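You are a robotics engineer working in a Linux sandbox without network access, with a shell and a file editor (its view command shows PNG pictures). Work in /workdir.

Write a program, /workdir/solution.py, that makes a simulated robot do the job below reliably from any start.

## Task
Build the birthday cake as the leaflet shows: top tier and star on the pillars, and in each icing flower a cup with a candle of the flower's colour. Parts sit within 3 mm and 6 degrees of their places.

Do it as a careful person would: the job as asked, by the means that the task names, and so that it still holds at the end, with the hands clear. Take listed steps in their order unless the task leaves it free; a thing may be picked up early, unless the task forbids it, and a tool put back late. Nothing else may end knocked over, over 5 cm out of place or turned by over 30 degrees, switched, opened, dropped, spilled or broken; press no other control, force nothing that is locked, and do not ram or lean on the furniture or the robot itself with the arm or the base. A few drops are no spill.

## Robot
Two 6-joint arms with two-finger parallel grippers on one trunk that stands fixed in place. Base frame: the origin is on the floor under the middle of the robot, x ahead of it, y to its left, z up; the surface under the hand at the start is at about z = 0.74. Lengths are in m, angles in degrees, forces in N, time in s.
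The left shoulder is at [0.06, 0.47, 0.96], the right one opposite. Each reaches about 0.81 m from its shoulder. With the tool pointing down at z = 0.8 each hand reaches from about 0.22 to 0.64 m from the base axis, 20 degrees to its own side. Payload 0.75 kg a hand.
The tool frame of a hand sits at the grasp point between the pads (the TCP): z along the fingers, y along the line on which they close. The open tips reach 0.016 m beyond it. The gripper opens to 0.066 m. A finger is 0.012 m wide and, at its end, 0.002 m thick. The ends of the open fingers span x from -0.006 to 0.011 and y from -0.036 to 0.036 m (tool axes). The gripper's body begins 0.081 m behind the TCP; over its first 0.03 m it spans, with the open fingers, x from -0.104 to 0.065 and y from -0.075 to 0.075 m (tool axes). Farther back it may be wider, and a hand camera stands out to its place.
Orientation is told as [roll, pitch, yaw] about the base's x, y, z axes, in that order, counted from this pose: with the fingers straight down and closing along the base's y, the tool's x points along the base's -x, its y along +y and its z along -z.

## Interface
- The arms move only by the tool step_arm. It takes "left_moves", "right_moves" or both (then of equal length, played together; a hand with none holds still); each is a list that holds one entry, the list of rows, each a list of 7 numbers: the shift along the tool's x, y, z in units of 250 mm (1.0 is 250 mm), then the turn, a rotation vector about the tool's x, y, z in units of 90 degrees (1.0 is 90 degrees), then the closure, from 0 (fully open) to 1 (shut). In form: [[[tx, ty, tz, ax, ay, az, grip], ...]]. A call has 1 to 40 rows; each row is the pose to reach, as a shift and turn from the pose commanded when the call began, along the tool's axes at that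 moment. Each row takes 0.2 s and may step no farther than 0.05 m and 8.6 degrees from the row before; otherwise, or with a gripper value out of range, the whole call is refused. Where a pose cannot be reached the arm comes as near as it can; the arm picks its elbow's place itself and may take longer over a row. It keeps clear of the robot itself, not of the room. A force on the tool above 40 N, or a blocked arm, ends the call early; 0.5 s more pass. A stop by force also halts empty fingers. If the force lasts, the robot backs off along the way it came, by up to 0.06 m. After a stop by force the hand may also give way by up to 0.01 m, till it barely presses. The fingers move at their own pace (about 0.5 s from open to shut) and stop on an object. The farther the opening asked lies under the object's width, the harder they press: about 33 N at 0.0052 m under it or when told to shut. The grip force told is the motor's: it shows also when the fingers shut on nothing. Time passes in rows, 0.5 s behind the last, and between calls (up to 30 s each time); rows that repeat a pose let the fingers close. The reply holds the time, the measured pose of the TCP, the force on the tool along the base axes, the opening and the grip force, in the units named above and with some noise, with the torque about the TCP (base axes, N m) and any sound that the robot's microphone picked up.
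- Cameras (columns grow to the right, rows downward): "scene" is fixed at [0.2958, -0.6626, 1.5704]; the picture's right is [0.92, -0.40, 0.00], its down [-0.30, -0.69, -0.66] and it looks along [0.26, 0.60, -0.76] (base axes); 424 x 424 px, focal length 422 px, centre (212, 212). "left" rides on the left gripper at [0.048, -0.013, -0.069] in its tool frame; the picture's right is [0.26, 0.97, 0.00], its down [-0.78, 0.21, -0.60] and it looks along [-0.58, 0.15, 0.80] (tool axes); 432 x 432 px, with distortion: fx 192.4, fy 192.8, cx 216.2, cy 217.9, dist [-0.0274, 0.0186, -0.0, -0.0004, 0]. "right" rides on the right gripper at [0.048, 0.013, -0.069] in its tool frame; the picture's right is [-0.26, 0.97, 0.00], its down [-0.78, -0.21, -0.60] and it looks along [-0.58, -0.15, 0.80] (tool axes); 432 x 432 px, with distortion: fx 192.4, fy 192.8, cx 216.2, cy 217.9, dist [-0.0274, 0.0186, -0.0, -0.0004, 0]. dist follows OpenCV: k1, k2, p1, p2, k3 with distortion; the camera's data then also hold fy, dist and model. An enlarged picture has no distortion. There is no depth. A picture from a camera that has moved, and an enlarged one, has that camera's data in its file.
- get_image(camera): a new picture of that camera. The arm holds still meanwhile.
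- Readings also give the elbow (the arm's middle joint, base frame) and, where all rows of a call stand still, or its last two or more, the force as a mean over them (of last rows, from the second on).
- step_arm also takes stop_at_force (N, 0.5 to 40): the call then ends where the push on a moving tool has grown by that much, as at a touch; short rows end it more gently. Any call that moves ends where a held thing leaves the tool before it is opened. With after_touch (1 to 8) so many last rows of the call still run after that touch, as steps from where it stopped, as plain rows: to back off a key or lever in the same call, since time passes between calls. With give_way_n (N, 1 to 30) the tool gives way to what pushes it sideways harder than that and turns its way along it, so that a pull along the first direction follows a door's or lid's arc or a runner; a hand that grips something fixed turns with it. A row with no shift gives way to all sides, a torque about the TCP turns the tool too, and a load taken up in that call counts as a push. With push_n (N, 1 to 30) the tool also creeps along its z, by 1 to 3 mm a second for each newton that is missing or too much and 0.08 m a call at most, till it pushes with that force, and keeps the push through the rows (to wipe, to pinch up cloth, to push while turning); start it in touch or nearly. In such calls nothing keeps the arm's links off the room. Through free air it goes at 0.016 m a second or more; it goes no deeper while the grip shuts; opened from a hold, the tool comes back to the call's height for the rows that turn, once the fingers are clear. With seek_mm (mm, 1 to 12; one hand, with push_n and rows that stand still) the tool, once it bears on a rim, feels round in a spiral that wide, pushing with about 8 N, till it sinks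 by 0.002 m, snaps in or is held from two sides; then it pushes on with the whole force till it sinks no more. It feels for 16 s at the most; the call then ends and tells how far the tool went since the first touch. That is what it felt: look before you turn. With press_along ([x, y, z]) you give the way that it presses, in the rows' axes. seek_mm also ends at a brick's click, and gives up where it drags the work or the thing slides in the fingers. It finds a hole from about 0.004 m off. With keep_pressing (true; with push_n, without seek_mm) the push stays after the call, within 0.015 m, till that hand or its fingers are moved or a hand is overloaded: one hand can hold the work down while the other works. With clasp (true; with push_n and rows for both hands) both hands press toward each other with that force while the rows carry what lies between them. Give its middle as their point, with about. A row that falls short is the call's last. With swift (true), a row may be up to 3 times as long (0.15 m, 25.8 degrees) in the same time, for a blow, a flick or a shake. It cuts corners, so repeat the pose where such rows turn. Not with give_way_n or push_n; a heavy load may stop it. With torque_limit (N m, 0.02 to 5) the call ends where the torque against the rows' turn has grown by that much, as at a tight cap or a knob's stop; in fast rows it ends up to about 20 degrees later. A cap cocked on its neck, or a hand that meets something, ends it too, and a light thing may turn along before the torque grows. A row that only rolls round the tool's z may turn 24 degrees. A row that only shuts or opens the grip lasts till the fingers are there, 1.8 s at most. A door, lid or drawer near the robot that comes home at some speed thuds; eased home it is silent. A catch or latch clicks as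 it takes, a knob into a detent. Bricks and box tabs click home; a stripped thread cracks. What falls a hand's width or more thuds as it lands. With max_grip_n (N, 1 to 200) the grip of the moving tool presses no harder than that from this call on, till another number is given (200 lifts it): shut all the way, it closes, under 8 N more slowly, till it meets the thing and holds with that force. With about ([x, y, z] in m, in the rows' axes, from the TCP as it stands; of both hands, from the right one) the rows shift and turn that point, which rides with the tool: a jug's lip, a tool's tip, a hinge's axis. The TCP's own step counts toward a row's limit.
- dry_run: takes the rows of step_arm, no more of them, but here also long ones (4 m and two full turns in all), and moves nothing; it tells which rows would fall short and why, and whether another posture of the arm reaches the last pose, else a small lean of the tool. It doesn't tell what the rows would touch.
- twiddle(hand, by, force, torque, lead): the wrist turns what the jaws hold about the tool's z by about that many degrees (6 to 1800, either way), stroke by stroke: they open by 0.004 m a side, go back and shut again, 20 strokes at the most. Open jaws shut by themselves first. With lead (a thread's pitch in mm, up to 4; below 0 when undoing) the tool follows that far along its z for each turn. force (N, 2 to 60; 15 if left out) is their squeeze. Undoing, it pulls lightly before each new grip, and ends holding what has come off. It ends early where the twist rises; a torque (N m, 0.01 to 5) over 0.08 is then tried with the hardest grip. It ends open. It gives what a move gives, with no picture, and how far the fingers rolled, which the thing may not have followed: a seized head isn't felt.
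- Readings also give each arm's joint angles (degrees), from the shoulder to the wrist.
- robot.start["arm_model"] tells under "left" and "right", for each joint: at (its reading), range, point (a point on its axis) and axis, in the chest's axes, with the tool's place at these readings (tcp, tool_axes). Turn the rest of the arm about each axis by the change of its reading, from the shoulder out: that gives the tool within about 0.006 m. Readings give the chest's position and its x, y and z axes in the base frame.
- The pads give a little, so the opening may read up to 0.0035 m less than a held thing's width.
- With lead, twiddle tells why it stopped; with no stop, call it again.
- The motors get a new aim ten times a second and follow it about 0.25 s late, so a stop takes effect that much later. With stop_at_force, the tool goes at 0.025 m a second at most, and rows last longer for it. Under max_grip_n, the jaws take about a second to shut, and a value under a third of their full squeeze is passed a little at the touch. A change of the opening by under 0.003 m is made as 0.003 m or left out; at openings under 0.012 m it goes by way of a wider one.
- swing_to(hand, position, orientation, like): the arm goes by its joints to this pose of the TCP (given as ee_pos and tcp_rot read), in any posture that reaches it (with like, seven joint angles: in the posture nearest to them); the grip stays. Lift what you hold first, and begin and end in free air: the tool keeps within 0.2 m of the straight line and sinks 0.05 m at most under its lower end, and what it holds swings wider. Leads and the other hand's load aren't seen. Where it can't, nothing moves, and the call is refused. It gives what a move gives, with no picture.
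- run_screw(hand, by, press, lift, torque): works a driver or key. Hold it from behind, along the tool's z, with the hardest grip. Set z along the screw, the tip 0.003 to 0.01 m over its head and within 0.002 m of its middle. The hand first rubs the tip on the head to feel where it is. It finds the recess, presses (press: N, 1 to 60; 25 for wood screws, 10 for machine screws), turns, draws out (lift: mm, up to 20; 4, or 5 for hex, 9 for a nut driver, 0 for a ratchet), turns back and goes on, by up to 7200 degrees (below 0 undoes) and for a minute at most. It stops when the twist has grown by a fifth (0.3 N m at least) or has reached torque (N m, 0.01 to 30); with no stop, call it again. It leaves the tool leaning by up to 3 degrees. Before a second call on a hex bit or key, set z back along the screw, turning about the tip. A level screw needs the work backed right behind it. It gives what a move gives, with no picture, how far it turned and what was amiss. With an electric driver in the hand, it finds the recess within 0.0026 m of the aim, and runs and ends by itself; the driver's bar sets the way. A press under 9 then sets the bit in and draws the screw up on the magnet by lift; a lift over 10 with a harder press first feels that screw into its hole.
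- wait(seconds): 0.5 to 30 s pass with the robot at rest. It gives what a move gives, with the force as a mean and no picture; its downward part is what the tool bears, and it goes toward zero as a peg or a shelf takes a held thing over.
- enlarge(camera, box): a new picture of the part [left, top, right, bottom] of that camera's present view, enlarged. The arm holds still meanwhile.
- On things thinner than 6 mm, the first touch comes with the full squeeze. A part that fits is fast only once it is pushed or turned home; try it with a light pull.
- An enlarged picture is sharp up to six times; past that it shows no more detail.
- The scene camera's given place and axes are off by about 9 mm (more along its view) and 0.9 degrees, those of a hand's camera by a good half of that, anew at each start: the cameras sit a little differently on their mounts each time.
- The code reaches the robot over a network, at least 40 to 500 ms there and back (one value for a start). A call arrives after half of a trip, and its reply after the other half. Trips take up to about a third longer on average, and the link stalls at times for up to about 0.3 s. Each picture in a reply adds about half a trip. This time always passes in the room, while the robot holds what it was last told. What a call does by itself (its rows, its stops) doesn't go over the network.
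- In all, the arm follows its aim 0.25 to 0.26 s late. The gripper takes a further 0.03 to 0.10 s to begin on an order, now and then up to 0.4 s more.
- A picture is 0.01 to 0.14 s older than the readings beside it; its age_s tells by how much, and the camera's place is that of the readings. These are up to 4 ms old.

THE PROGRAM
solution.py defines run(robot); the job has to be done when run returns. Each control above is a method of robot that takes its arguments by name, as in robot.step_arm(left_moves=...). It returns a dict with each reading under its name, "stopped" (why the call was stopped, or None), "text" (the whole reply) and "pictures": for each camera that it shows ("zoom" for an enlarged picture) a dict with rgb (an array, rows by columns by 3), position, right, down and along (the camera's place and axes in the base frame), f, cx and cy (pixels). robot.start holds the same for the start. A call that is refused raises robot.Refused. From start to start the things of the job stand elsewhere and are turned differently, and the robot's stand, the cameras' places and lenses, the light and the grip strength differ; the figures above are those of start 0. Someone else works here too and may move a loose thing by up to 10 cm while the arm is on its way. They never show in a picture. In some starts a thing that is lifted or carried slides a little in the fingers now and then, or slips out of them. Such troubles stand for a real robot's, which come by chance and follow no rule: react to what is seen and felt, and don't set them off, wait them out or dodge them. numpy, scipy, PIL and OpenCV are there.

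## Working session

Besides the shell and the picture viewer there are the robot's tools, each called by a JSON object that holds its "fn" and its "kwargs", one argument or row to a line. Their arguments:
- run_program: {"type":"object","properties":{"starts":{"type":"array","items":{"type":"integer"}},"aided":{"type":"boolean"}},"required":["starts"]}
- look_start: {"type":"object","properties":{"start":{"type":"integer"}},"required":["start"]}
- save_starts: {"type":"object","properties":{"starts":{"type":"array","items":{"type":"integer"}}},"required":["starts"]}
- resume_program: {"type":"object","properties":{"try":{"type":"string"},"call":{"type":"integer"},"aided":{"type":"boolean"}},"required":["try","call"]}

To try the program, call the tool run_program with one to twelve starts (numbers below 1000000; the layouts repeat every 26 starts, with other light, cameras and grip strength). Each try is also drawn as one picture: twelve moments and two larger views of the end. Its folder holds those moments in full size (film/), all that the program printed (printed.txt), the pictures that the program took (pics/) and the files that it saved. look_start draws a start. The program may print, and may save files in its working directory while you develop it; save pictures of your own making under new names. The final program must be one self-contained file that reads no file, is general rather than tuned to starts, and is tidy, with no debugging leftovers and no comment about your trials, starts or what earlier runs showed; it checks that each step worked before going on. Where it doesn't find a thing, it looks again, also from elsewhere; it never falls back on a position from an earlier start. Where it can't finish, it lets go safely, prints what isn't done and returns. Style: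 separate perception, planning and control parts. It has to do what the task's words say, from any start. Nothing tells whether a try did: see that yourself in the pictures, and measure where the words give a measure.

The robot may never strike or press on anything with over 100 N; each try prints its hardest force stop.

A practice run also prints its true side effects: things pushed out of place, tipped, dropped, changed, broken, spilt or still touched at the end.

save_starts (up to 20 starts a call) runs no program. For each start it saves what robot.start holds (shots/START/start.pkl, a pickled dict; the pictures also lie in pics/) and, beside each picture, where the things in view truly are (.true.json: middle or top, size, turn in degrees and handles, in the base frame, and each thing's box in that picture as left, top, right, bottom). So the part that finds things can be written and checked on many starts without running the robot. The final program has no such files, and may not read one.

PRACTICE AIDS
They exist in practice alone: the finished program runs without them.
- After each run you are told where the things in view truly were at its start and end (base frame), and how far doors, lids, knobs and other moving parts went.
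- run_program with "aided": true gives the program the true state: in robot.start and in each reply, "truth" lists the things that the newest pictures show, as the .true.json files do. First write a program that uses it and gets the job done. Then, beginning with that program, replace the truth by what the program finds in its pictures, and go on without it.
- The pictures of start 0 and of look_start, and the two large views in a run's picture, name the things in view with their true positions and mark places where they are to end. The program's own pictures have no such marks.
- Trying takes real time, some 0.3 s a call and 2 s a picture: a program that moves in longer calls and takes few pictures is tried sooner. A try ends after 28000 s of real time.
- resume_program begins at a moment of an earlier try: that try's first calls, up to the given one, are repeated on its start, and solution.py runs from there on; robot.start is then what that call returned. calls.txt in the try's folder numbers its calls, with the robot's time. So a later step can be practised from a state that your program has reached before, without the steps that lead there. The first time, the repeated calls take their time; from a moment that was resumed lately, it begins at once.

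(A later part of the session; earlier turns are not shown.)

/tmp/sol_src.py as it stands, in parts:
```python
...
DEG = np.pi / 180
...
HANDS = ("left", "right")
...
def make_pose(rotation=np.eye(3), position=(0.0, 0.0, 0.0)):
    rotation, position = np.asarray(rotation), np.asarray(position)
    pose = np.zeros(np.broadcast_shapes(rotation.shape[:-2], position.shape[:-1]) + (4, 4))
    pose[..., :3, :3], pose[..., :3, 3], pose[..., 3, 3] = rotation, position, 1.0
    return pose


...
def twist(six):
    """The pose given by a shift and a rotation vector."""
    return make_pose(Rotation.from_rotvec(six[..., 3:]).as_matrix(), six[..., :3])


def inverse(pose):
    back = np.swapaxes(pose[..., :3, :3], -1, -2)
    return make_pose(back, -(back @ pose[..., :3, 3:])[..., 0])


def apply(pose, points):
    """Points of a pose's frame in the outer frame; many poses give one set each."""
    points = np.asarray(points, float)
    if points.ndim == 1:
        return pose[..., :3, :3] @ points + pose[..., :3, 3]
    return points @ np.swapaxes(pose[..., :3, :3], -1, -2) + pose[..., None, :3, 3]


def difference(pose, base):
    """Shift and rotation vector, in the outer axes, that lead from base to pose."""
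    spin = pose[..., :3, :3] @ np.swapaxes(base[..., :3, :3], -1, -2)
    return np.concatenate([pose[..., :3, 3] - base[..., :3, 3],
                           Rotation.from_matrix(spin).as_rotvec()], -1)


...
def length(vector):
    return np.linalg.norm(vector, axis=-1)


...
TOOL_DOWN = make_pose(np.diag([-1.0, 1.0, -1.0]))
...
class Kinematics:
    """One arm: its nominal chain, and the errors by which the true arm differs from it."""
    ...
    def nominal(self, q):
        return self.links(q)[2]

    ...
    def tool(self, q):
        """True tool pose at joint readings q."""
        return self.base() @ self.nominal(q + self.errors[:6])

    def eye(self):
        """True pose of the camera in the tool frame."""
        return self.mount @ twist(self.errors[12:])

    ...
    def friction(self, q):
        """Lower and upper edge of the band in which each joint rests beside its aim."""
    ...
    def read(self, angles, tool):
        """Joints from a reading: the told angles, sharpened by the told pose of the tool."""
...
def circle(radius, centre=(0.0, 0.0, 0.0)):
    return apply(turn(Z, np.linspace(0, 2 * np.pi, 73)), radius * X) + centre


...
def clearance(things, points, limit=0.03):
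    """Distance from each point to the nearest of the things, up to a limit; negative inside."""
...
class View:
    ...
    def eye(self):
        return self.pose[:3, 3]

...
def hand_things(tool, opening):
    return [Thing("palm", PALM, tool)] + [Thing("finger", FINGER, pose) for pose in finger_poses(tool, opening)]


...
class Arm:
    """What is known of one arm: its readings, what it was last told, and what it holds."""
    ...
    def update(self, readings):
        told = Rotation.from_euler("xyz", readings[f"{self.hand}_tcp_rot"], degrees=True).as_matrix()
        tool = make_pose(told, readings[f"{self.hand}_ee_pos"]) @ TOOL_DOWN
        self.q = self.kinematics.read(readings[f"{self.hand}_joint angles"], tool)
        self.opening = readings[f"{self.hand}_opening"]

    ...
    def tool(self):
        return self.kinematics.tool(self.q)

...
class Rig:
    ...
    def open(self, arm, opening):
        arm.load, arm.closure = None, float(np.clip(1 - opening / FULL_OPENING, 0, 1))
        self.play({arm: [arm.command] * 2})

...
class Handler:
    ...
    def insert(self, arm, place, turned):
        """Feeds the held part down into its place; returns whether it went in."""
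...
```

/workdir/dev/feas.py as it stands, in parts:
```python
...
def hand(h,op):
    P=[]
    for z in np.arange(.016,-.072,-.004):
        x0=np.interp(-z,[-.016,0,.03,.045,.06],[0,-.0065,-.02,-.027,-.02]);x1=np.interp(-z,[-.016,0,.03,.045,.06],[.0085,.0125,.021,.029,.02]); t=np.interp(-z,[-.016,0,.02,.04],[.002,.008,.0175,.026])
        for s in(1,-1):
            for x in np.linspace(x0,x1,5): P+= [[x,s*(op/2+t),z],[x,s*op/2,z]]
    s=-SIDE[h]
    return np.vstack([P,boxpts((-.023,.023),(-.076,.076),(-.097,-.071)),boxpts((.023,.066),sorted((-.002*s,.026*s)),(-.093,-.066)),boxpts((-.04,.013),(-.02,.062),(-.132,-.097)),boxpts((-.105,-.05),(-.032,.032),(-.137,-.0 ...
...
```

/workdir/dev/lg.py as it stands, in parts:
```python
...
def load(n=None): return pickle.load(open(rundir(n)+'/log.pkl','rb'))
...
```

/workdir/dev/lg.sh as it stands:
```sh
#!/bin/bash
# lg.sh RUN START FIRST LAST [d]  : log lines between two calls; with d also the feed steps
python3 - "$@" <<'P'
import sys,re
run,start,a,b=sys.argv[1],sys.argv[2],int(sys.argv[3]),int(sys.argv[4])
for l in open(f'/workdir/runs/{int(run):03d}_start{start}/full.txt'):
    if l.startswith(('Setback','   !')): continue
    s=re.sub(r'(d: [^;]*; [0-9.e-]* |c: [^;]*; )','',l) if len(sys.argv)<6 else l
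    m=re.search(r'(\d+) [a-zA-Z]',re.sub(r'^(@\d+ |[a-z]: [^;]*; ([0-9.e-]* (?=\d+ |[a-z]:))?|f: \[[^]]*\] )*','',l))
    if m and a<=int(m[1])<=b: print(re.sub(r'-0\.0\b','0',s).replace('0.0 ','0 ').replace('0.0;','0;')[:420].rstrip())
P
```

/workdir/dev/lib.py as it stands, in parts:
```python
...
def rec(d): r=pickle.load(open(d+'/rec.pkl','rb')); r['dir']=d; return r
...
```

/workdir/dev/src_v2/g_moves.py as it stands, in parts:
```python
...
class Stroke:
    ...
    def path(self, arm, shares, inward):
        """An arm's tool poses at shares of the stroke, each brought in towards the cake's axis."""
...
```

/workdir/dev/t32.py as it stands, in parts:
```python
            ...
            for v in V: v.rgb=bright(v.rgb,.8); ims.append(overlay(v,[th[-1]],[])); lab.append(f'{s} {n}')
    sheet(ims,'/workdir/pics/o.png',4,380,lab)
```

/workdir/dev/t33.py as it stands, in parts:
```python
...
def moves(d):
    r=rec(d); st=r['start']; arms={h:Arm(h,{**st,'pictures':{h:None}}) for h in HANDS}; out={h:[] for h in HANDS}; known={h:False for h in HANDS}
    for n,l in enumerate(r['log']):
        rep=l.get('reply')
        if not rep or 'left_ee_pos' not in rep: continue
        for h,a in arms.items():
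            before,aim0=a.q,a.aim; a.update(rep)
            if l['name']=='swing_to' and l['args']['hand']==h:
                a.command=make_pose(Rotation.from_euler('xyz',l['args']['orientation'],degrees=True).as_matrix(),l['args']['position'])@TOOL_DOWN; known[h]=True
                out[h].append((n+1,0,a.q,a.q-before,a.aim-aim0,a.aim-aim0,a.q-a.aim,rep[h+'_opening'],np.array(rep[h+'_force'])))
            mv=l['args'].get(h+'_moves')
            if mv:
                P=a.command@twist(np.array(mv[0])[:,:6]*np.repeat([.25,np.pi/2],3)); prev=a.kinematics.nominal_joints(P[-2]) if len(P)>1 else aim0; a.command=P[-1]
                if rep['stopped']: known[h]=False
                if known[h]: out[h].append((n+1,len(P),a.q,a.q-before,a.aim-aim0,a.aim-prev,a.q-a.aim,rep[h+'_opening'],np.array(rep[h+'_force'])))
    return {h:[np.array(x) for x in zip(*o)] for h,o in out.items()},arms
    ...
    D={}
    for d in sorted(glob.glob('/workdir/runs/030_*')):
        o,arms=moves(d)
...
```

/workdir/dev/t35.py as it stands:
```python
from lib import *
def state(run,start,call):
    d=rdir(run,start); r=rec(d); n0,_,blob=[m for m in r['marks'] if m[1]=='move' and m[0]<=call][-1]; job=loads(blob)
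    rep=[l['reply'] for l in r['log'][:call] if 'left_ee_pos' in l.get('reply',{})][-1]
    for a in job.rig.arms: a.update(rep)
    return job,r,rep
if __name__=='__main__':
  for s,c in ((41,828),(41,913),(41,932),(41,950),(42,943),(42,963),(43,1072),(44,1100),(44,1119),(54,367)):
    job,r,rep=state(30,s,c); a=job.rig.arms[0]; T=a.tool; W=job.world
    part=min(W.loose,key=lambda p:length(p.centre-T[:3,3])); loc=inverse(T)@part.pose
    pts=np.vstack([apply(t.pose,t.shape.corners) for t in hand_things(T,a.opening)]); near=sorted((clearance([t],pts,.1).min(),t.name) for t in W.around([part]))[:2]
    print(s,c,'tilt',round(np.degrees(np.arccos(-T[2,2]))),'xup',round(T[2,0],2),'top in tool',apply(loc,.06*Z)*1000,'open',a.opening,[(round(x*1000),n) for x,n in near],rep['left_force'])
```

```bash
cd /workdir/dev; cat > t38.py <<'P'
from t35 import *
np.set_printoptions(precision=0,suppress=True)
import re
for d in sorted(glob.glob('/workdir/runs/0[23]*')):
    if not os.path.exists(d+'/full.txt'): continue
    run,s=int(os.path.basename(d)[:3]),d.split('start')[1]
    if run<26: continue
    for m in re.finditer(r'(\d+) (blocked|gripped) candle ([^;]*);',open(d+'/full.txt').read()):
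        c=int(m[1])
        try: job,r,rep=state(run,s,c)
        except Exception as e: print(run,s,c,e); continue
        W=job.world
        a=min(job.rig.arms,key=lambda a:min(length(p.centre-a.tool[:3,3]) for p in W.loose if p.name=='candle')); T=a.tool
        part=min(W.loose,key=lambda p:length(p.centre-T[:3,3]))
        H=hand_things(T,.014); out=[]
        for p in W.loose:
            if p is part: continue
            pts=apply(p.pose,p.shape.corners); cl=clearance(H,pts,.1)
            if cl.min()<.02: out.append((round(cl.min()*1000),p.name,apply(inverse(T),pts[cl.argmin()])*1000))
        print(run,s,c,a.hand[0],m[2],m[3].split()[2],'tilt',round(np.degrees(np.arccos(-T[2,2]))),'xup',round(T[2,0],2),sorted(out,key=lambda o:o[0])[:2])
P
python3 t38.py
```

```text
30 41 828 l blocked 7.6 tilt 55 xup -0.82 [(-3, 'candle', array([ 24., -26., -53.])), (20, 'candle', array([ 66., -45., -97.]))]
30 41 847 l gripped -0.2 tilt 54 xup 0.81 [(15, 'candle', array([ -7., -47., -37.]))]
30 41 882 l gripped -0.3 tilt 45 xup -0.71 []
30 41 913 l blocked 14.4 tilt 55 xup 0.82 [(-5, 'candle', array([-21.,  24., -49.]))]
30 41 932 l blocked 7.5 tilt 55 xup -0.82 [(-3, 'candle', array([ 24., -21., -54.]))]
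30 41 950 l blocked 5.6 tilt 60 xup -0.87 [(-4, 'candle', array([ 24., -23., -52.]))]
30 41 970 l gripped 0.3 tilt 44 xup 0.69 [(13, 'candle', array([-31., -55., -61.]))]
30 41 1008 l gripped -1.2 tilt 43 xup 0.68 []
30 41 1052 l gripped -1.4 tilt 45 xup 0.7 []
30 41 1097 l gripped -0.4 tilt 30 xup 0.5 []
30 41 1115 l gripped -1.2 tilt 55 xup 0.76 []
30 42 838 l gripped -0.5 tilt 71 xup -0.94 []
30 42 879 l gripped -2.3 tilt 31 xup 0.52 []
30 42 896 l gripped -1.2 tilt 55 xup 0.77 []
30 42 943 l blocked 6.0 tilt 60 xup -0.86 [(-6, 'candle', array([ 22., -24., -51.]))]
30 42 963 l blocked 6.3 tilt 56 xup 0.83 [(-7, 'candle', array([-19.,  23., -49.]))]
30 42 982 l gripped -0.4 tilt 45 xup -0.7 [(8, 'candle', array([ 35., -13., -51.]))]
30 42 1023 l gripped -0.4 tilt 50 xup 0.77 [(14, 'candle', array([-37.,  26., -72.]))]
30 42 1062 l gripped -2.2 tilt 55 xup -0.82 []
30 42 1106 l gripped 0.3 tilt 55 xup -0.82 []
30 43 922 l gripped -0.5 tilt 65 xup -0.9 []
30 43 972 l gripped 0.2 tilt 45 xup -0.71 [(13, 'candle', array([ 41., -12., -43.]))]
30 43 987 r gripped 0.3 tilt 63 xup 0.89 []
30 43 1025 l gripped -0.1 tilt 55 xup 0.82 [(11, 'candle', array([-11., -65., -60.]))]
30 43 1072 l blocked 6.3 tilt 56 xup 0.83 [(-6, 'candle', array([-21., -22., -49.]))]
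30 43 1091 l gripped 0.0 tilt 55 xup -0.82 [(-4, 'candle', array([ 24.,  23., -52.]))]
30 43 1120 l gripped 2.2 tilt 19 xup 0.32 []
30 43 1148 r gripped -0.2 tilt 1 xup 0.01 []
30 43 1185 l gripped -0.6 tilt 55 xup 0.82 []
30 43 1224 l gripped -1.1 tilt 30 xup -0.5 []
30 43 1241 r gripped 0.0 tilt 51 xup 0.78 []
30 44 949 l gripped -1.0 tilt 60 xup -0.87 []
30 44 991 l gripped -0.4 tilt 54 xup 0.81 [(16, 'candle', array([-13., -46., -32.]))]
30 44 1033 l gripped 0.1 tilt 4 xup 0.06 []
30 44 1063 r gripped -0.4 tilt 1 xup -0.01 []
30 44 1100 l blocked 5.5 tilt 55 xup 0.82 [(-6, 'candle', array([-20.,  23., -49.]))]
30 44 1119 l blocked 4.9 tilt 60 xup -0.87 [(-4, 'candle', array([ 23., -23., -54.]))]
30 44 1140 l gripped -1.2 tilt 55 xup -0.82 [(10, 'candle', array([ 31.,  52., -65.]))]
30 44 1183 l gripped -0.3 tilt 30 xup 0.5 []
30 44 1201 l gripped -1.6 tilt 55 xup 0.77 []
30 44 1243 l gripped -0.6 tilt 55 xup -0.82 []
30 44 1282 l gripped 0.1 tilt 55 xup -0.82 []
30 45 865 l gripped -1.8 tilt 46 xup 0.72 [(7, 'candle', array([-18.,  40., -42.])), (14, 'candle', array([-14., -46., -37.]))]
30 45 904 r gripped 0.6 tilt 50 xup 0.77 [(9, 'candle', array([-25., -37., -29.]))]
30 45 943 l gripped -3.0 tilt 56 xup -0.83 [(3, 'candle', array([ 24., -38., -44.]))]
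30 45 976 l gripped -1.3 tilt 49 xup 0.76 [(12, 'candle', array([-35.,  38., -69.]))]
30 45 1009 l gripped 0.3 tilt 4 xup 0.07 [(9, 'candle', array([-14., -40., -33.]))]
30 45 1048 l gripped -1.9 tilt 50 xup 0.76 []
30 45 1087 l gripped -0.9 tilt 30 xup -0.5 []
30 45 1105 l gripped 0.3 tilt 40 xup 0.5 []
30 45 1155 r gripped 2.3 tilt 11 xup 0.09 []
30 45 1194 l gripped 2.4 tilt 16 xup -0.28 []
30 45 1215 l gripped -0.3 tilt 70 xup -0.47 []
30 54 1098 l gripped 0.2 tilt 54 xup 0.81 [(15, 'candle', array([ -8., -47., -37.]))]
30 54 1136 l gripped 0.3 tilt 30 xup -0.5 []
30 54 1154 l gripped -0.7 tilt 40 xup 0.32 []
30 54 1208 l gripped 0.2 tilt 50 xup 0.77 [(11, 'candle', array([-35., -38., -66.]))]
30 54 1253 l gripped -0.1 tilt 55 xup -0.82 [(-2, 'candle', array([ 26., -24., -46.]))]
30 54 1287 l gripped -2.8 tilt 55 xup 0.82 []
30 54 1325 l gripped -1.8 tilt 55 xup -0.82 []
```

```bash
cd /workdir/dev; for s in 41 42 43 44 45 53 54 57; do grep -a -B1 'SETBACK.*did not go in' ../runs/030_start$s/full.txt | grep -av '^--' | sed 's/-0\.0\b/0/g; s/Setback.*//; s/SETBACK//' | sed "s/^/$s /" | cut -c1-330 ; done | head -60
```

```text
41 c: -0.9 0 1.0; c: 0.3 0.5 1.0; c: -0.9 -1.3 -1.5; 
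41 197  the pillar did not go in
41 d: 0.8 2.5 2.4; 1.59 d: 0.0 -0.2 1.9; 3.01 d: 0 -1.0 -2.7; 0 c: 0.5 1.3 2.8; c: -0.7 -1.0 0.3; 
41 300  the pillar did not go in
41 
41 392  the cup did not go in
41 d: -2.1 1.6 -3.8; 0 
41 683  the cup did not go in
41 d: 1.1 1.3 -3.3; 0 
41 1021  the blue candle did not go in
43 d: 0.6 0.2 0.8; 0 d: -2.1 0.5 -4.0; 0 
43 454  the cup did not go in
43 d: 0.3 0.4 2.4; 1.62 d: -0.6 -1.5 -1.7; 0 c: -0.5 -0.1 2.7; c: 0.7 -0.1 1.7; c: -1.1 -0.8 -0.5; 
43 521  the cup did not go in
43 d: 0.2 -0.5 0.1; 0 c: 0.5 0 3.0; c: 0.4 0.4 3.2; c: -1.4 -0.9 0.5; 
43 535  the cup did not go in
43 d: -0.1 -0.1 3.2; 0 d: -0.3 1.3 -3.2; 0 
43 657  the cup did not go in
43 d: -1.0 -1.9 -2.3; 0 c: 2.1 2.8 0.6; 
43 854  the tier did not go in
43 d: 0.1 0.9 -2.8; 0 c: -1.1 0.5 1.2; c: -0.8 -1.3 1.3; c: 0.3 2.0 -1.9; 
43 941  the pink candle did not go in
43 d: -1.7 1.0 -3.5; 0 
43 1038  the blue candle did not go in
44 d: 0.5 0.1 0.9; 0 d: 0.3 0.8 -1.2; 0 c: -1.2 -0.1 1.1; c: -0.9 -1.0 0.1; 
44 915  the star did not go in
45 d: 1.6 -1.7 4.9; 2.34 d: -1.5 1.3 1.3; 0.15 d: -1.0 1.1 -0.5; 0 c: 1.9 -2.0 4.8; c: -1.8 2.5 0.8; 
45 417  the cup did not go in
53 d: 0.8 0.9 1.8; 0 d: -1.2 -2.5 -4.9; 0 
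53 240  the pillar did not go in
53 d: -0.4 0.8 1.5; 1.35 d: 0.4 -0.5 -0.8; 0 c: 1.0 -0.4 3.0; c: -1.0 -1.3 -0.5; 
53 254  the pillar did not go in
53 c: 3.7 1.0 4.8; c: -3.4 0.1 0.3; 
53 310  the pillar did not go in
53 d: -0.7 -0.1 2.6; 0 d: 0.9 -0.3 0.6; 0 d: -1.0 -0.2 -1.8; 0 c: 0.3 -1.3 2.3; c: 1.4 -0.1 2.0; c: -1.6 -0.7 -0.6; 
53 324  the pillar did not go in
54 d: 0.4 1.3 0.4; 0 c: -1.3 -2.4 1.5; c: 1.7 1.1 0.5; 
54 289  the pillar did not go in
54 d: -0.1 0.8 1.7; 0 d: 0.6 -0.2 0.7; 0.39 d: -0.4 1.1 -1.0; 0 c: -0.6 -0.1 1.8; c: 1.0 -0.2 1.7; c: 1.1 -0.1 1.6; c: -1.2 0.0 0.3; 
54 1176  the pink candle did not go in
```

```bash
cd /workdir/dev; cat t33.py; cat > t39.py <<'P'
# sequences of (aim, q) of every step_arm call, per arm
from lib import *
out=[]
for d in sorted(glob.glob('/workdir/runs/030_*')+glob.glob('/workdir/runs/026_*')):
    r=rec(d); arms=[Arm(h,{**r['start'],'pictures':{h:None}}) for h in HANDS]
    for a in arms:
        seq=[]
        for n,l in enumerate(r['log']):
            rep=l.get('reply',{})
            if 'left_ee_pos' not in rep: continue
            rows=0
            if l['name']=='swing_to' and l['args']['hand']==a.hand:
                a.command=make_pose(Rotation.from_euler('xyz',l['args']['orientation'],degrees=True).as_matrix(),l['args']['position'])@TOOL_DOWN; a.sure=True; rows=-1
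            mv=l['args'].get(a.hand+'_moves')
            if mv: a.command=a.command@twist(np.array(mv[0][-1][:6])*np.repeat([.25,np.pi/2],3)); rows=len(mv[0])
            a.update(rep)
            if rep['stopped'] and mv: a.sure=False
            if a.sure: seq.append(np.r_[n+1,rep['t'],rows,a.aim,a.q,rep[a.hand+'_opening'],rep[a.hand+'_force']])
        out.append((os.path.basename(d),a.hand,np.array(seq)))
pickle.dump(out,open('seqs.pkl','wb')); print(len(out),sum(len(o[2]) for o in out))
P
python3 t39.py; cat > t40.py <<'P'
from lib import *
np.set_printoptions(precision=2,suppress=True)
S_=pickle.load(open('seqs.pkl','rb'))
def show(name,hand,a,b):
    s=[o[2] for o in S_ if o[0]==name and o[1]==hand][0]; K=Kinematics(hand)
    for i in np.flatnonzero((s[:,0]>=a)&(s[:,0]<=b)):
        aim,q=s[i,3:9],s[i,9:15]; lo,hi=K.friction(q)
        print(int(s[i,0]),int(s[i,2]),'daim',(aim-s[i-1,3:9])/DEG,'dq',(q-s[i-1,9:15])/DEG,'pos',(q-aim-lo)/(hi-lo)*2-1)
    print('half',(hi-lo)/2/DEG,'q',q/DEG)
if __name__=='__main__':
    show('030_start'+sys.argv[1],sys.argv[2],int(sys.argv[3]),int(sys.argv[4]))
P
./lg.sh 030 45 400 420 | cut -c1-150 | head -3; python3 t40.py 45 right 404 440
```

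```text
from lib import *
def moves(d):
    r=rec(d); st=r['start']; arms={h:Arm(h,{**st,'pictures':{h:None}}) for h in HANDS}; out={h:[] for h in HANDS}; known={h:False for h in HANDS}
    for n,l in enumerate(r['log']):
        rep=l.get('reply')
        if not rep or 'left_ee_pos' not in rep: continue
        for h,a in arms.items():
            before,aim0=a.q,a.aim; a.update(rep)
            if l['name']=='swing_to' and l['args']['hand']==h:
                a.command=make_pose(Rotation.from_euler('xyz',l['args']['orientation'],degrees=True).as_matrix(),l['args']['position'])@TOOL_DOWN; known[h]=True
                out[h].append((n+1,0,a.q,a.q-before,a.aim-aim0,a.aim-aim0,a.q-a.aim,rep[h+'_opening'],np.array(rep[h+'_force'])))
            mv=l['args'].get(h+'_moves')
            if mv:
                P=a.command@twist(np.array(mv[0])[:,:6]*np.repeat([.25,np.pi/2],3)); prev=a.kinematics.nominal_joints(P[-2]) if len(P)>1 else aim0; a.command=P[-1]
                if rep['stopped']: known[h]=False
                if known[h]: out[h].append((n+1,len(P),a.q,a.q-before,a.aim-aim0,a.aim-prev,a.q-a.aim,rep[h+'_opening'],np.array(rep[h+'_force'])))
    return {h:[np.array(x) for x in zip(*o)] for h,o in out.items()},arms
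if __name__=='__main__':
    D={}
    for d in sorted(glob.glob('/workdir/runs/030_*')):
        o,arms=moves(d)
        for h in HANDS: D[d[-2:],h]=o[h]
    pickle.dump(D,open('/tmp/moves.pkl','wb'))
18 14574
403 measure [0.76/301] -0.1 -0.3 0 / -0.4 0.1 0; [0.89/190] -0.5 0.1 0.2 / 0 0 -0.1;
403 slid 0.7 -1.3 -1.0 / -7.0 -1.9 0.5;
407 measure [0.80/305] -0.1 -0.1 0 / -0.1 0 0.1; [0.91/184] 0.2 -0.1 0.2 / 0 0 0;
404 0 daim [0. 0. 0. 0. 0. 0.] dq [-0.04  0.05 -0.09  0.22 -0.26  0.  ] pos [ 0.18 -0.84  0.73 -0.99  0.24 -0.73]
405 0 daim [0. 0. 0. 0. 0. 0.] dq [-0.02  0.01 -0.03 -0.   -0.    0.  ] pos [ 0.01 -0.83  0.67 -0.99  0.23 -0.72]
408 0 daim [0. 0. 0. 0. 0. 0.] dq [-0.03  0.05 -0.1  -0.    0.02 -0.03] pos [-0.23 -0.79  0.45 -0.99  0.3  -0.85]
409 0 daim [0. 0. 0. 0. 0. 0.] dq [-0.01  0.01 -0.02  0.   -0.01  0.  ] pos [-0.29 -0.77  0.4  -0.98  0.27 -0.84]
412 0 daim [0. 0. 0. 0. 0. 0.] dq [-0.03  0.04 -0.04  0.01 -0.01  0.02] pos [-0.54 -0.74  0.31 -0.93  0.25 -0.74]
413 0 daim [0. 0. 0. 0. 0. 0.] dq [-0.01  0.01 -0.   -0.    0.02 -0.01] pos [-0.6  -0.73  0.31 -0.94  0.35 -0.77]
414 0 daim [0. 0. 0. 0. 0. 0.] dq [-0.01  0.01 -0.   -0.   -0.   -0.01] pos [-0.7  -0.72  0.3  -0.96  0.34 -0.8 ]
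415 0 daim [0. 0. 0. 0. 0. 0.] dq [-0.    0.01 -0.01  0.   -0.    0.  ] pos [-0.73 -0.72  0.28 -0.95  0.33 -0.8 ]
416 0 daim [0. 0. 0. 0. 0. 0.] dq [ 0.01  0.    0.01  0.   -0.06 -0.  ] pos [-0.67 -0.72  0.3  -0.94  0.1  -0.81]
417 0 daim [0. 0. 0. 0. 0. 0.] dq [-0.    0.02 -0.01  0.   -0.01 -0.  ] pos [-0.7  -0.7   0.28 -0.94  0.07 -0.83]
418 0 daim [0. 0. 0. 0. 0. 0.] dq [-0.01  0.    0.01  0.02 -0.03  0.01] pos [-0.81 -0.7   0.31 -0.85 -0.04 -0.75]
419 0 daim [0. 0. 0. 0. 0. 0.] dq [-0.    0.05 -0.05 -0.02  0.04  0.04] pos [-0.83 -0.65  0.19 -0.95  0.12 -0.56]
420 0 daim [0. 0. 0. 0. 0. 0.] dq [ 0.03  0.06 -0.06  0.02 -0.04  0.  ] pos [-0.61 -0.59  0.07 -0.83 -0.05 -0.55]
421 8 daim [  5.94   2.6   -6.13  -5.8   12.77 -49.83] dq [  5.81   2.26  -5.71  -5.45  12.5  -49.36] pos [-1.65 -0.93  1.01  1.38 -1.11  1.8 ]
424 0 daim [0. 0. 0. 0. 0. 0.] dq [ 0.12  0.15 -0.5  -0.31  0.24  0.02] pos [-0.74 -0.79 -0.1  -0.47 -0.14  1.88]
425 0 daim [0. 0. 0. 0. 0. 0.] dq [-0.    0.02 -0.04 -0.    0.03 -0.02] pos [-0.74 -0.77 -0.2  -0.48 -0.02  1.78]
428 0 daim [0. 0. 0. 0. 0. 0.] dq [ 0.02  0.05 -0.09 -0.03  0.02 -0.05] pos [-0.61 -0.73 -0.39 -0.67  0.04  1.51]
429 0 daim [0. 0. 0. 0. 0. 0.] dq [ 0.02 -0.    0.03 -0.01 -0.06 -0.  ] pos [-0.43 -0.73 -0.31 -0.74 -0.19  1.49]
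430 0 daim [0. 0. 0. 0. 0. 0.] dq [-0.01  0.02  0.02  0.04 -0.01 -0.02] pos [-0.48 -0.71 -0.28 -0.5  -0.22  1.37]
431 0 daim [0. 0. 0. 0. 0. 0.] dq [ 0.01  0.01  0.    0.   -0.01 -0.  ] pos [-0.36 -0.71 -0.27 -0.48 -0.26  1.37]
432 0 daim [0. 0. 0. 0. 0. 0.] dq [-0.02  0.01 -0.01 -0.02  0.04 -0.  ] pos [-0.53 -0.7  -0.29 -0.59 -0.09  1.35]
433 0 daim [0. 0. 0. 0. 0. 0.] dq [ 0.   -0.02  0.07  0.03 -0.05  0.  ] pos [-0.53 -0.71 -0.14 -0.43 -0.31  1.37]
434 0 daim [0. 0. 0. 0. 0. 0.] dq [ 0.    0.01  0.   -0.   -0.   -0.  ] pos [-0.53 -0.7  -0.13 -0.44 -0.32  1.35]
435 0 daim [0. 0. 0. 0. 0. 0.] dq [ 0.01  0.01  0.    0.   -0.01 -0.  ] pos [-0.41 -0.7  -0.12 -0.42 -0.36  1.35]
436 0 daim [0. 0. 0. 0. 0. 0.] dq [-0.01  0.04 -0.   -0.02  0.02 -0.02] pos [-0.45 -0.66 -0.13 -0.53 -0.28  1.27]
437 0 daim [0. 0. 0. 0. 0. 0.] dq [-0.    0.03 -0.02  0.    0.01 -0.01] pos [-0.46 -0.63 -0.17 -0.51 -0.23  1.24]
438 0 daim [0. 0. 0. 0. 0. 0.] dq [ 0.   -0.    0.03  0.02 -0.03  0.02] pos [-0.45 -0.63 -0.1  -0.41 -0.34  1.32]
439 0 daim [0. 0. 0. 0. 0. 0.] dq [ 0.02  0.01  0.02  0.   -0.06 -0.01] pos [-0.32 -0.63 -0.06 -0.4  -0.58  1.3 ]
half [0.13 1.12 0.45 0.17 0.25 0.2 ] q [  27.99   30.87   87.33   56.9    74.53 -111.61]
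```

```bash
cd /workdir/dev; python3 t40.py 45 left 401 440 | grep -v 'daim \[0. 0. 0. 0. 0. 0.\]';  python3 t40.py 53 left 295 325 | grep -v 'daim \[0. 0. 0. 0. 0. 0.\]'; python3 t40.py 53 right 295 325 | grep -v 'daim \[0. 0. 0. 0. 0. 0.\]'
```

```text
404 -1 daim [ 0.01 -1.37  0.08  0.13 -0.15  0.18] dq [ 0.01  0.02  0.11  0.16  0.01 -0.17] pos [ 0.11  0.01  0.24  0.96  0.04 -0.85]
405 2 daim [ -1.88  -4.56   3.24   6.4   -4.34 -14.44] dq [ -1.7   -3.3    2.73   6.05  -4.18 -13.92] pos [ 1.45  0.99 -0.91 -0.89  0.69  1.76]
408 3 daim [-0.04  3.52 -1.44  0.1   0.46  0.2 ] dq [-0.13  0.82 -0.32  0.35 -0.09 -0.19] pos [ 0.76 -1.06  1.57  0.62 -1.52 -0.21]
409 1 daim [ 0.16  0.35  0.01 -0.52 -0.81  0.77] dq [-0.02  0.8  -0.79 -0.17  0.06  0.09] pos [-0.6  -0.72 -0.2   2.65  1.93 -3.6 ]
412 1 daim [ 0.07 -0.93  0.78  0.06  0.15 -0.09] dq [ 0.01  0.1  -0.17  0.01  0.03 -0.02] pos [-1.04  0.05 -2.29  2.35  1.47 -3.27]
413 2 daim [ 0.01 -1.34  0.53  0.33  0.53 -0.7 ] dq [ 0.04 -0.01  0.56  0.08  0.45 -0.4 ] pos [-0.82  1.05 -2.21  0.89  1.14 -1.76]
414 3 daim [-0.03  1.15  0.32 -0.6  -0.97  1.25] dq [ 0.01 -0.03  0.48 -0.28 -0.54  1.04] pos [-0.55  0.16 -1.85  2.81  2.85 -2.85]
415 2 daim [-0.07  1.77 -2.04  0.12  0.13 -0.29] dq [-0.    0.51 -1.08 -0.09 -0.11  0.07] pos [-0.03 -0.79  0.29  1.54  1.91 -1.03]
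416 4 daim [ 0.14 -2.76  1.65  0.44  0.82 -0.86] dq [ 0.04 -0.24  0.97  0.27  0.4  -0.8 ] pos [-0.81  1.1  -1.2   0.55  0.22 -0.73]
417 3 daim [-0.18 -1.66 -1.23  0.37  0.64 -0.37] dq [ 0.02 -1.59 -0.48  0.3   0.61 -0.28] pos [ 0.72  1.16  0.47  0.13  0.09 -0.26]
418 -1 daim [ 0.09  1.54  0.21  0.02  0.02 -0.05] dq [-0.03 -0.   -0.16  0.1   0.09 -0.02] pos [-0.24 -0.   -0.36  0.61  0.38 -0.12]
419 3 daim [  0.14 -10.82   3.07   2.26   5.28  -5.51] dq [ 0.1  -9.73  3.24  1.82  4.85 -4.79] pos [-0.52  0.91  0.03 -2.02 -1.32  3.48]
420 3 daim [ -3.92  -3.02  21.87  -7.48 -16.01  13.18] dq [ -3.5   -2.91  21.4   -7.22 -15.29  12.59] pos [ 2.7   1.12 -1.02 -0.28  1.58  0.54]
424 3 daim [-0.15  3.21 -1.32  0.98  0.38 -0.72] dq [-0.23  0.88 -0.6   0.69  0.19 -0.54] pos [ 1.67 -1.01  1.52 -3.1  -0.71  2.07]
425 1 daim [-0.03  0.37 -0.03 -0.02 -0.88  0.93] dq [-0.06  0.43 -0.14  0.4  -0.48  0.11] pos [ 1.42 -0.96  1.27 -0.63  0.89 -2.04]
428 1 daim [-0.16 -0.56  1.47 -0.59 -0.65  0.83] dq [-0.17  0.06  0.44 -0.3  -0.6   0.72] pos [ 1.35 -0.45 -1.02  1.08  1.09 -2.58]
429 2 daim [ 0.42  0.72  0.42 -0.75 -0.35  1.48] dq [ 0.04  0.18  0.33 -0.56 -0.3   1.49] pos [-1.61 -0.89 -1.2   2.16  1.3  -2.53]
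430 1 daim [ 0.08  0.23 -1.36  0.75  0.72 -1.13] dq [ 0.1   0.2  -0.3   0.4   0.19 -0.61] pos [-1.48 -0.92  1.16  0.09 -0.79  0.07]
431 1 daim [-0.48  0.13 -0.18  0.02 -0.32 -0.38] dq [-0.08  0.11 -0.28  0.14 -0.05 -0.51] pos [ 1.61 -0.94  0.93  0.76  0.29 -0.62]
432 2 daim [-0.05 -1.17  1.06  0.07  0.03 -0.15] dq [-0.07  0.05  0.09  0.09  0.09 -0.16] pos [ 1.44  0.06 -1.22  0.84  0.53 -0.63]
433 3 daim [ 0.52  1.51  0.58 -1.39 -0.84  2.56] dq [ 0.15  0.3   0.67 -1.15 -0.66  2.16] pos [-1.4  -0.94 -1.02  2.22  1.21 -2.62]
434 1 daim [-0.45  0.28  0.42 -0.51 -0.72  0.47] dq [-0.06  0.32  0.4  -0.4  -0.74  0.59] pos [ 1.53 -0.91 -1.06  2.93  1.14 -2.  ]
435 1 daim [-0.02  0.46  0.03 -0.35 -0.29  0.52] dq [-0.07  0.39  0.03 -0.41 -0.39  0.41] pos [ 1.14 -0.97 -1.05  2.58  0.71 -2.57]
436 1 daim [ 0.41  0.21  0.08 -0.18  0.14  0.58] dq [ 0.08  0.22  0.06 -0.17 -0.03  0.53] pos [-1.37 -0.96 -1.09  2.65  0.04 -2.84]
437 1 daim [ 0.07  0.45 -1.43  0.7   0.6  -1.02] dq [ 0.03  0.37 -0.49  0.36  0.38 -0.63] pos [-1.69 -1.02  0.99  0.65 -0.84 -0.86]
439 6 daim [ 0.06 -5.7  -1.27  3.04  2.92 -4.3 ] dq [ 0.06 -3.34 -1.09  2.99  2.84 -4.42] pos [-0.83  1.02  1.22 -0.6  -0.75  0.15]
half [0.13 1.21 0.45 0.17 0.25 0.2 ] q [-47.18  39.76  75.25 -52.62  52.74  84.58]
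301 2 daim [ -1.34   9.07 -14.53   5.1   -1.09  -8.99] dq [ -1.67   7.47 -12.64   3.35  -1.51  -7.03] pos [ 0.35 -1.45  4.19 -7.88 -0.32  7.78]
half [0.13 1.11 0.45 0.17 0.25 0.2 ] q [-21.57  35.11  95.57 -91.45  49.18  31.87]
296 10 daim [-0.01 -8.33 -0.01 -1.61  5.11 -3.37] dq [-0.06 -6.31  1.28 -1.12  4.31 -2.79] pos [ 0.11  0.8   2.01  1.84 -2.58  1.65]
297 -1 daim [ 0.01  1.07  0.91  0.31 -0.65  0.33] dq [-0.01 -0.03 -0.13 -0.   -0.04 -0.12] pos [-0.08 -0.02 -0.3  -0.03 -0.17 -0.58]
298 10 daim [ -4.65 -13.83   4.85  45.03 -21.15  64.73] dq [ -4.53 -12.76   4.81  44.55 -21.1   64.71] pos [ 0.81  0.87 -0.37 -1.28  0.03 -0.66]
299 12 daim [ -4.5    8.92  -9.27  42.56 -29.28  66.83] dq [ -4.5    6.49  -8.3   42.52 -29.    66.51] pos [ 0.78 -1.03  1.78 -0.26  1.15 -2.28]
300 2 daim [ 0.11  2.45  3.97  2.04 -3.04 -5.47] dq [-0.    2.78  2.54  2.09 -2.78 -4.99] pos [-0.08 -0.79 -1.39 -0.02  2.19  0.1 ]
304 1 daim [-0.2   0.67 -1.13 -0.09  0.52  0.39] dq [-0.01  0.46 -0.15 -0.02 -0.05  0.03] pos [ 1.29 -0.94  1.38  1.02 -1.28 -2.72]
305 1 daim [-0.03  0.33  1.26  0.47 -0.96 -0.86] dq [-0.06  0.86 -0.12  0.1  -0.15 -0.03] pos [ 1.05 -0.54 -1.7  -1.13  1.95  1.41]
308 1 daim [ 0.34  0.56 -1.81 -0.52  0.38  1.38] dq [-0.02  0.62 -1.52 -0.22  0.    1.29] pos [-1.72 -0.5  -1.03  0.66  0.44  0.97]
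309 4 daim [ 0.18 -2.17  0.27 -0.77  0.87  1.88] dq [ 0.29  0.02  0.44 -0.6   0.55  1.5 ] pos [-0.87  1.13 -0.66  1.62 -0.81 -0.92]
310 2 daim [-0.49 -2.1   1.04  0.74  0.19 -2.01] dq [-0.13 -2.02  0.81  0.24  0.25 -1.46] pos [ 1.89  1.21 -1.17 -1.3  -0.58  1.81]
311 -1 daim [ 0.25  1.61 -0.53 -0.22 -0.15  0.36] dq [-0.02 -0.08  0.27  0.3   0.02 -0.51] pos [-0.16 -0.06  0.6   1.74  0.1  -2.55]
314 2 daim [-0.28  2.03 -0.43  0.61 -0.55 -1.08] dq [-0.01  0.97 -0.48  0.01 -0.51 -0.52] pos [ 1.9  -0.86  0.48 -1.81  0.29  0.25]
315 1 daim [-0.09  0.23  1.08  0.31 -0.19 -0.4 ] dq [-0.16  0.37 -0.14  0.4  -0.05 -0.08] pos [ 1.35 -0.75 -2.23 -1.31  0.85  1.89]
318 1 daim [ 0.35 -0.68  0.43 -0.1  -0.16  0.43] dq [ 0.04  0.03  0.44 -0.01 -0.04  0.28] pos [-0.98 -0.23 -2.22 -0.8   1.32  1.14]
319 2 daim [-0.36  1.24 -1.73 -0.2   0.55  0.26] dq [-0.07  0.5  -0.68 -0.19  0.1   0.22] pos [ 1.22 -0.78  0.12 -0.71 -0.46  0.95]
320 1 daim [ 0.36 -0.86  1.1   0.1  -0.42 -0.02] dq [ 0.1   0.07  0.27 -0.02 -0.01 -0.  ] pos [-0.77 -0.09 -1.73 -1.39  1.19  1.06]
321 2 daim [-0.33  1.23 -1.37 -0.06  0.35 -0.05] dq [-0.14 -0.01 -0.01 -0.01 -0.03 -0.  ] pos [ 0.72 -1.01  1.3  -1.11 -0.3   1.31]
322 1 daim [ 0.33  0.19 -0.28 -0.04 -0.22  0.27] dq [ 0.04  0.35 -0.58  0.    0.01  0.01] pos [-1.52 -0.9   0.64 -0.88  0.63  0.01]
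323 3 daim [ 0.06 -2.    1.18 -0.33  0.38  0.81] dq [ 0.14  0.01  0.29 -0.31  0.08  0.98] pos [-0.98  0.6  -1.36 -0.77 -0.58  0.88]
324 3 daim [-0.23 -2.51  0.24 -0.46  0.66 -0.51] dq [-0.05 -1.73  0.26 -0.5   0.89 -0.29] pos [ 0.37  1.19 -1.32 -0.95  0.33  1.99]
325 -1 daim [ 0.05  1.59 -0.59 -0.16  0.08  0.4 ] dq [-0.06 -0.12  0.03  0.03  0.04 -0.18] pos [-0.49 -0.09  0.07  0.19  0.17 -0.91]
half [0.13 1.34 0.45 0.17 0.25 0.2 ] q [31.01 54.38 49.61 57.2  65.6  92.65]
```

```bash
cd /workdir/dev; cat > t41.py <<'P'
from lib import *
np.set_printoptions(precision=2,suppress=True)
S_=pickle.load(open('seqs.pkl','rb'))
R=[];meta=[]
for name,hand,s in S_:
    K=Kinematics(hand); aim,q=s[:,3:9],s[:,9:15]; lo,hi=K.friction(q); dq=np.diff(q,axis=0,prepend=q[:1]); da=np.diff(aim,axis=0,prepend=aim[:1])
    res=np.where(dq>0,q-aim-lo,q-aim-hi); res[np.abs(dq)<.15*DEG]=np.nan
    ok=(s[:,2]>0)&(np.abs(da).max(1)<5*DEG)&(np.abs(da).max(1)>0)
    for i in np.flatnonzero(ok): R.append(res[i]/DEG); meta.append((name,hand,int(s[i,0]),q[i],dq[i],da[i],s[i,2]))
R=np.array(R); print(len(R))
print('mad',np.nanmedian(np.abs(R),0)*1.48,'p90',np.nanpercentile(np.abs(R),90,axis=0),'mean',np.nanmedian(R,0))
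C=np.eye(6)
for a in range(6):
    for b in range(6):
        m=np.isfinite(R[:,a]+R[:,b])&(np.abs(R[:,a])<1.5)&(np.abs(R[:,b])<1.5); C[a,b]=np.corrcoef(R[m,a],R[m,b])[0,1]
print(C)
DQ=np.array([m[4] for m in meta])/DEG
for j in range(6):
    for sg in (1,-1):
        m=np.isfinite(R[:,j])&(DQ[:,j]*sg>0); print(j+1,sg,m.sum(),np.percentile(R[m,j],[5,25,50,75,95]))
P
python3 t41.py; python3 - <<'P'
import pickle
r=pickle.load(open('/workdir/runs/030_start53/rec.pkl','rb'))
for n in (304,305,308): print(r['log'][n-1]['reply']['text'],'\n')
P
```

```text
t: 472.3
left_ee_pos: [0.5153, 0.1281, 0.8942]
left_tcp_rot: [-65.7, 1.8, 13.1]
left_force: [-12.0, 4.5, 3.4]
left_moment: [-0.21, 0.06, -0.1]
left_opening: 0.066
left_gripper_force: 0.1
left_joint angles: [21.5, 34.8, 0.0, 96.0, 91.5, 49.3, -32.0]
left_elbow: [0.2649, 0.389, 1.1719]
right_ee_pos: [0.5181, -0.0147, 0.894]
right_tcp_rot: [-3.2, 54.9, -83.8]
right_force: [-21.0, -12.8, 1.3]
right_moment: [0.03, -0.08, -0.08]
right_opening: 0.0128
right_gripper_force: 31.0
right_joint angles: [31.2, 54.6, 0.0, 50.3, 58.0, 64.4, 91.4]
right_elbow: [0.2991, -0.3261, 1.085]
right joints allow a turn about the tool's z of: [80.0, -260.0]
chest position: [-0.0, -0.0, 0.9602]
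chest axes: [[1.0, 0.0, 0.0], [0.0, 1.0, 0.0], [0.0, 0.0, 1.0]] 

t: 473.2
left_ee_pos: [0.5154, 0.128, 0.8943]
left_tcp_rot: [-65.7, 1.7, 13.1]
left_force: [-10.7, 4.4, 3.5]
left_moment: [-0.2, 0.03, -0.11]
left_opening: 0.066
left_gripper_force: 0.0
left_joint angles: [21.5, 34.8, 0.0, 95.9, 91.5, 49.3, -32.0]
left_elbow: [0.2649, 0.389, 1.1719]
right_ee_pos: [0.5186, -0.0152, 0.8855]
right_tcp_rot: [-4.2, 54.7, -84.8]
right_force: [-11.1, -6.8, 2.6]
right_moment: [-0.1, 0.14, 0.33]
right_opening: 0.0128
right_gripper_force: 31.7
right_joint angles: [31.1, 55.4, 0.0, 50.2, 58.1, 64.3, 91.4]
right_elbow: [0.3009, -0.325, 1.0809]
right joints allow a turn about the tool's z of: [80.0, -260.0]
chest position: [-0.0, -0.0, 0.9602]
chest axes: [[1.0, 0.0, 0.0], [0.0, 1.0, 0.0], [0.0, 0.0, 1.0]] 

t: 475.7
left_ee_pos: [0.5157, 0.1278, 0.8943]
left_tcp_rot: [-65.7, 1.7, 13.1]
left_force: [-8.2, 3.6, 3.5]
left_moment: [-0.15, 0.06, -0.09]
left_opening: 0.066
left_gripper_force: 0.0
left_joint angles: [21.5, 34.9, 0.0, 95.8, 91.5, 49.3, -32.0]
left_elbow: [0.2649, 0.389, 1.1719]
right_ee_pos: [0.5226, -0.0135, 0.8873]
right_tcp_rot: [-4.5, 54.8, -85.7]
right_force: [-22.8, -13.0, 1.0]
right_moment: [0.12, -0.19, -0.3]
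right_opening: 0.0128
right_gripper_force: 31.3
right_joint angles: [31.1, 56.0, 0.0, 48.7, 57.9, 64.3, 92.7]
right_elbow: [0.3021, -0.3239, 1.078]
right joints allow a turn about the tool's z of: [80.0, -260.0]
chest position: [-0.0, -0.0, 0.9602]
chest axes: [[1.0, 0.0, 0.0], [0.0, 1.0, 0.0], [0.0, 0.0, 1.0]] 
Traceback (most recent call last):
  File "/workdir/dev/t41.py", line 6, in <module>
    K=Kinematics(hand); aim,q=s[:,3:9],s[:,9:15]; lo,hi=K.friction(q); dq=np.diff(q,axis=0,prepend=q[:1]); da=np.diff(aim,axis=0,prepend=aim[:1])
                              ~^^^^^^^
IndexError: too many indices for array: array is 1-dimensional, but 2 were indexed
```

```bash
cd /workdir/dev; sed -i "s/^for name,hand,s in S_:/for name,hand,s in [o for o in S_ if len(o[2])>10]:/" t41.py; python3 t41.py
```

```text
3357
mad [0.09 0.17 0.26 0.19 0.24 0.2 ] p90 [0.7  0.31 0.49 0.44 0.42 0.37] mean [-0.02 -0.03  0.06 -0.   -0.08 -0.01]
[[ 1.    0.18 -0.07  0.34  0.08  0.14]
 [ 0.18  1.   -0.52  0.01  0.54 -0.01]
 [-0.07 -0.52  1.   -0.06 -0.62  0.03]
 [ 0.34  0.01 -0.06  1.   -0.06 -0.47]
 [ 0.08  0.54 -0.62 -0.06  1.    0.03]
 [ 0.14 -0.01  0.03 -0.47  0.03  1.  ]]
1 1 365 [-1.15 -0.11 -0.04  0.01  0.11]
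1 -1 183 [-0.12 -0.03  0.03  0.09  1.01]
2 1 2086 [-0.29 -0.12 -0.02  0.09  0.26]
2 -1 211 [-1.73 -0.42 -0.14  0.03  0.23]
3 1 1475 [-0.41 -0.13  0.04  0.21  0.54]
3 -1 1321 [-0.34 -0.09  0.09  0.27  0.59]
4 1 670 [-0.33 -0.09  0.04  0.14  0.45]
4 -1 660 [-0.62 -0.19 -0.06  0.08  0.31]
5 1 424 [-0.41 -0.15 -0.01  0.16  0.47]
5 -1 1811 [-0.48 -0.25 -0.1   0.04  0.29]
6 1 1155 [-0.33 -0.11  0.03  0.16  0.4 ]
6 -1 1035 [-0.4  -0.18 -0.05  0.09  0.33]
```

```bash
cd /workdir/dev; sed -i "s/rep\[a.hand+'_force'\]\])/rep[a.hand+'_force'],rep[a.hand+'_moment']])/" t39.py; python3 t39.py; cat > t42.py <<'P'
from lib import *
np.set_printoptions(precision=2,suppress=True)
S_=[o for o in pickle.load(open('seqs.pkl','rb')) if len(o[2])>10]
def torques(K,s):
    q=s[:,9:15]; T=K.nominal(q); J=np.stack([difference(K.nominal(q+1e-5*e),T)/1e-5 for e in np.eye(6)],1)
    return (J@s[:,16:22,None])[...,0]
if __name__=='__main__':
  import matplotlib; matplotlib.use('Agg')
P
python3 - <<'P'
import sys; sys.path.insert(0,'/workdir/dev')
import os; os.chdir('/workdir/dev')
from t42 import *
ims=[]
for name,hand,s in [o for o in S_ if o[0]=='030_start53' and o[1]=='right']+[o for o in S_ if o[0]=='030_start45' and o[1]=='left']:
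    K=Kinematics(hand); tau=torques(K,s); off=(s[:,9:15]-s[:,3:9])/DEG
    for j in range(6):
        im=np.full((330,330,3),255,np.uint8); m=np.abs(off[:,j])<3; x=off[m,j]; y=tau[m,j]
        sx,sy=np.percentile(np.abs(x),99)*1.2,np.percentile(np.abs(y),99)*1.2
        for a,b in zip(x,y): cv2.circle(im,(int(165+a/sx*160),int(165-b/sy*160)),1,(0,0,0),-1)
        cv2.putText(im,f'j{j+1} {sx:.2f} {sy:.2f}',(5,20),0,.5,(255,0,0)); ims.append(im)
cv2.imwrite('/workdir/pics/o.png',np.vstack([np.hstack(ims[:6]),np.hstack(ims[6:])]))
P
```

```text
18 14574
```

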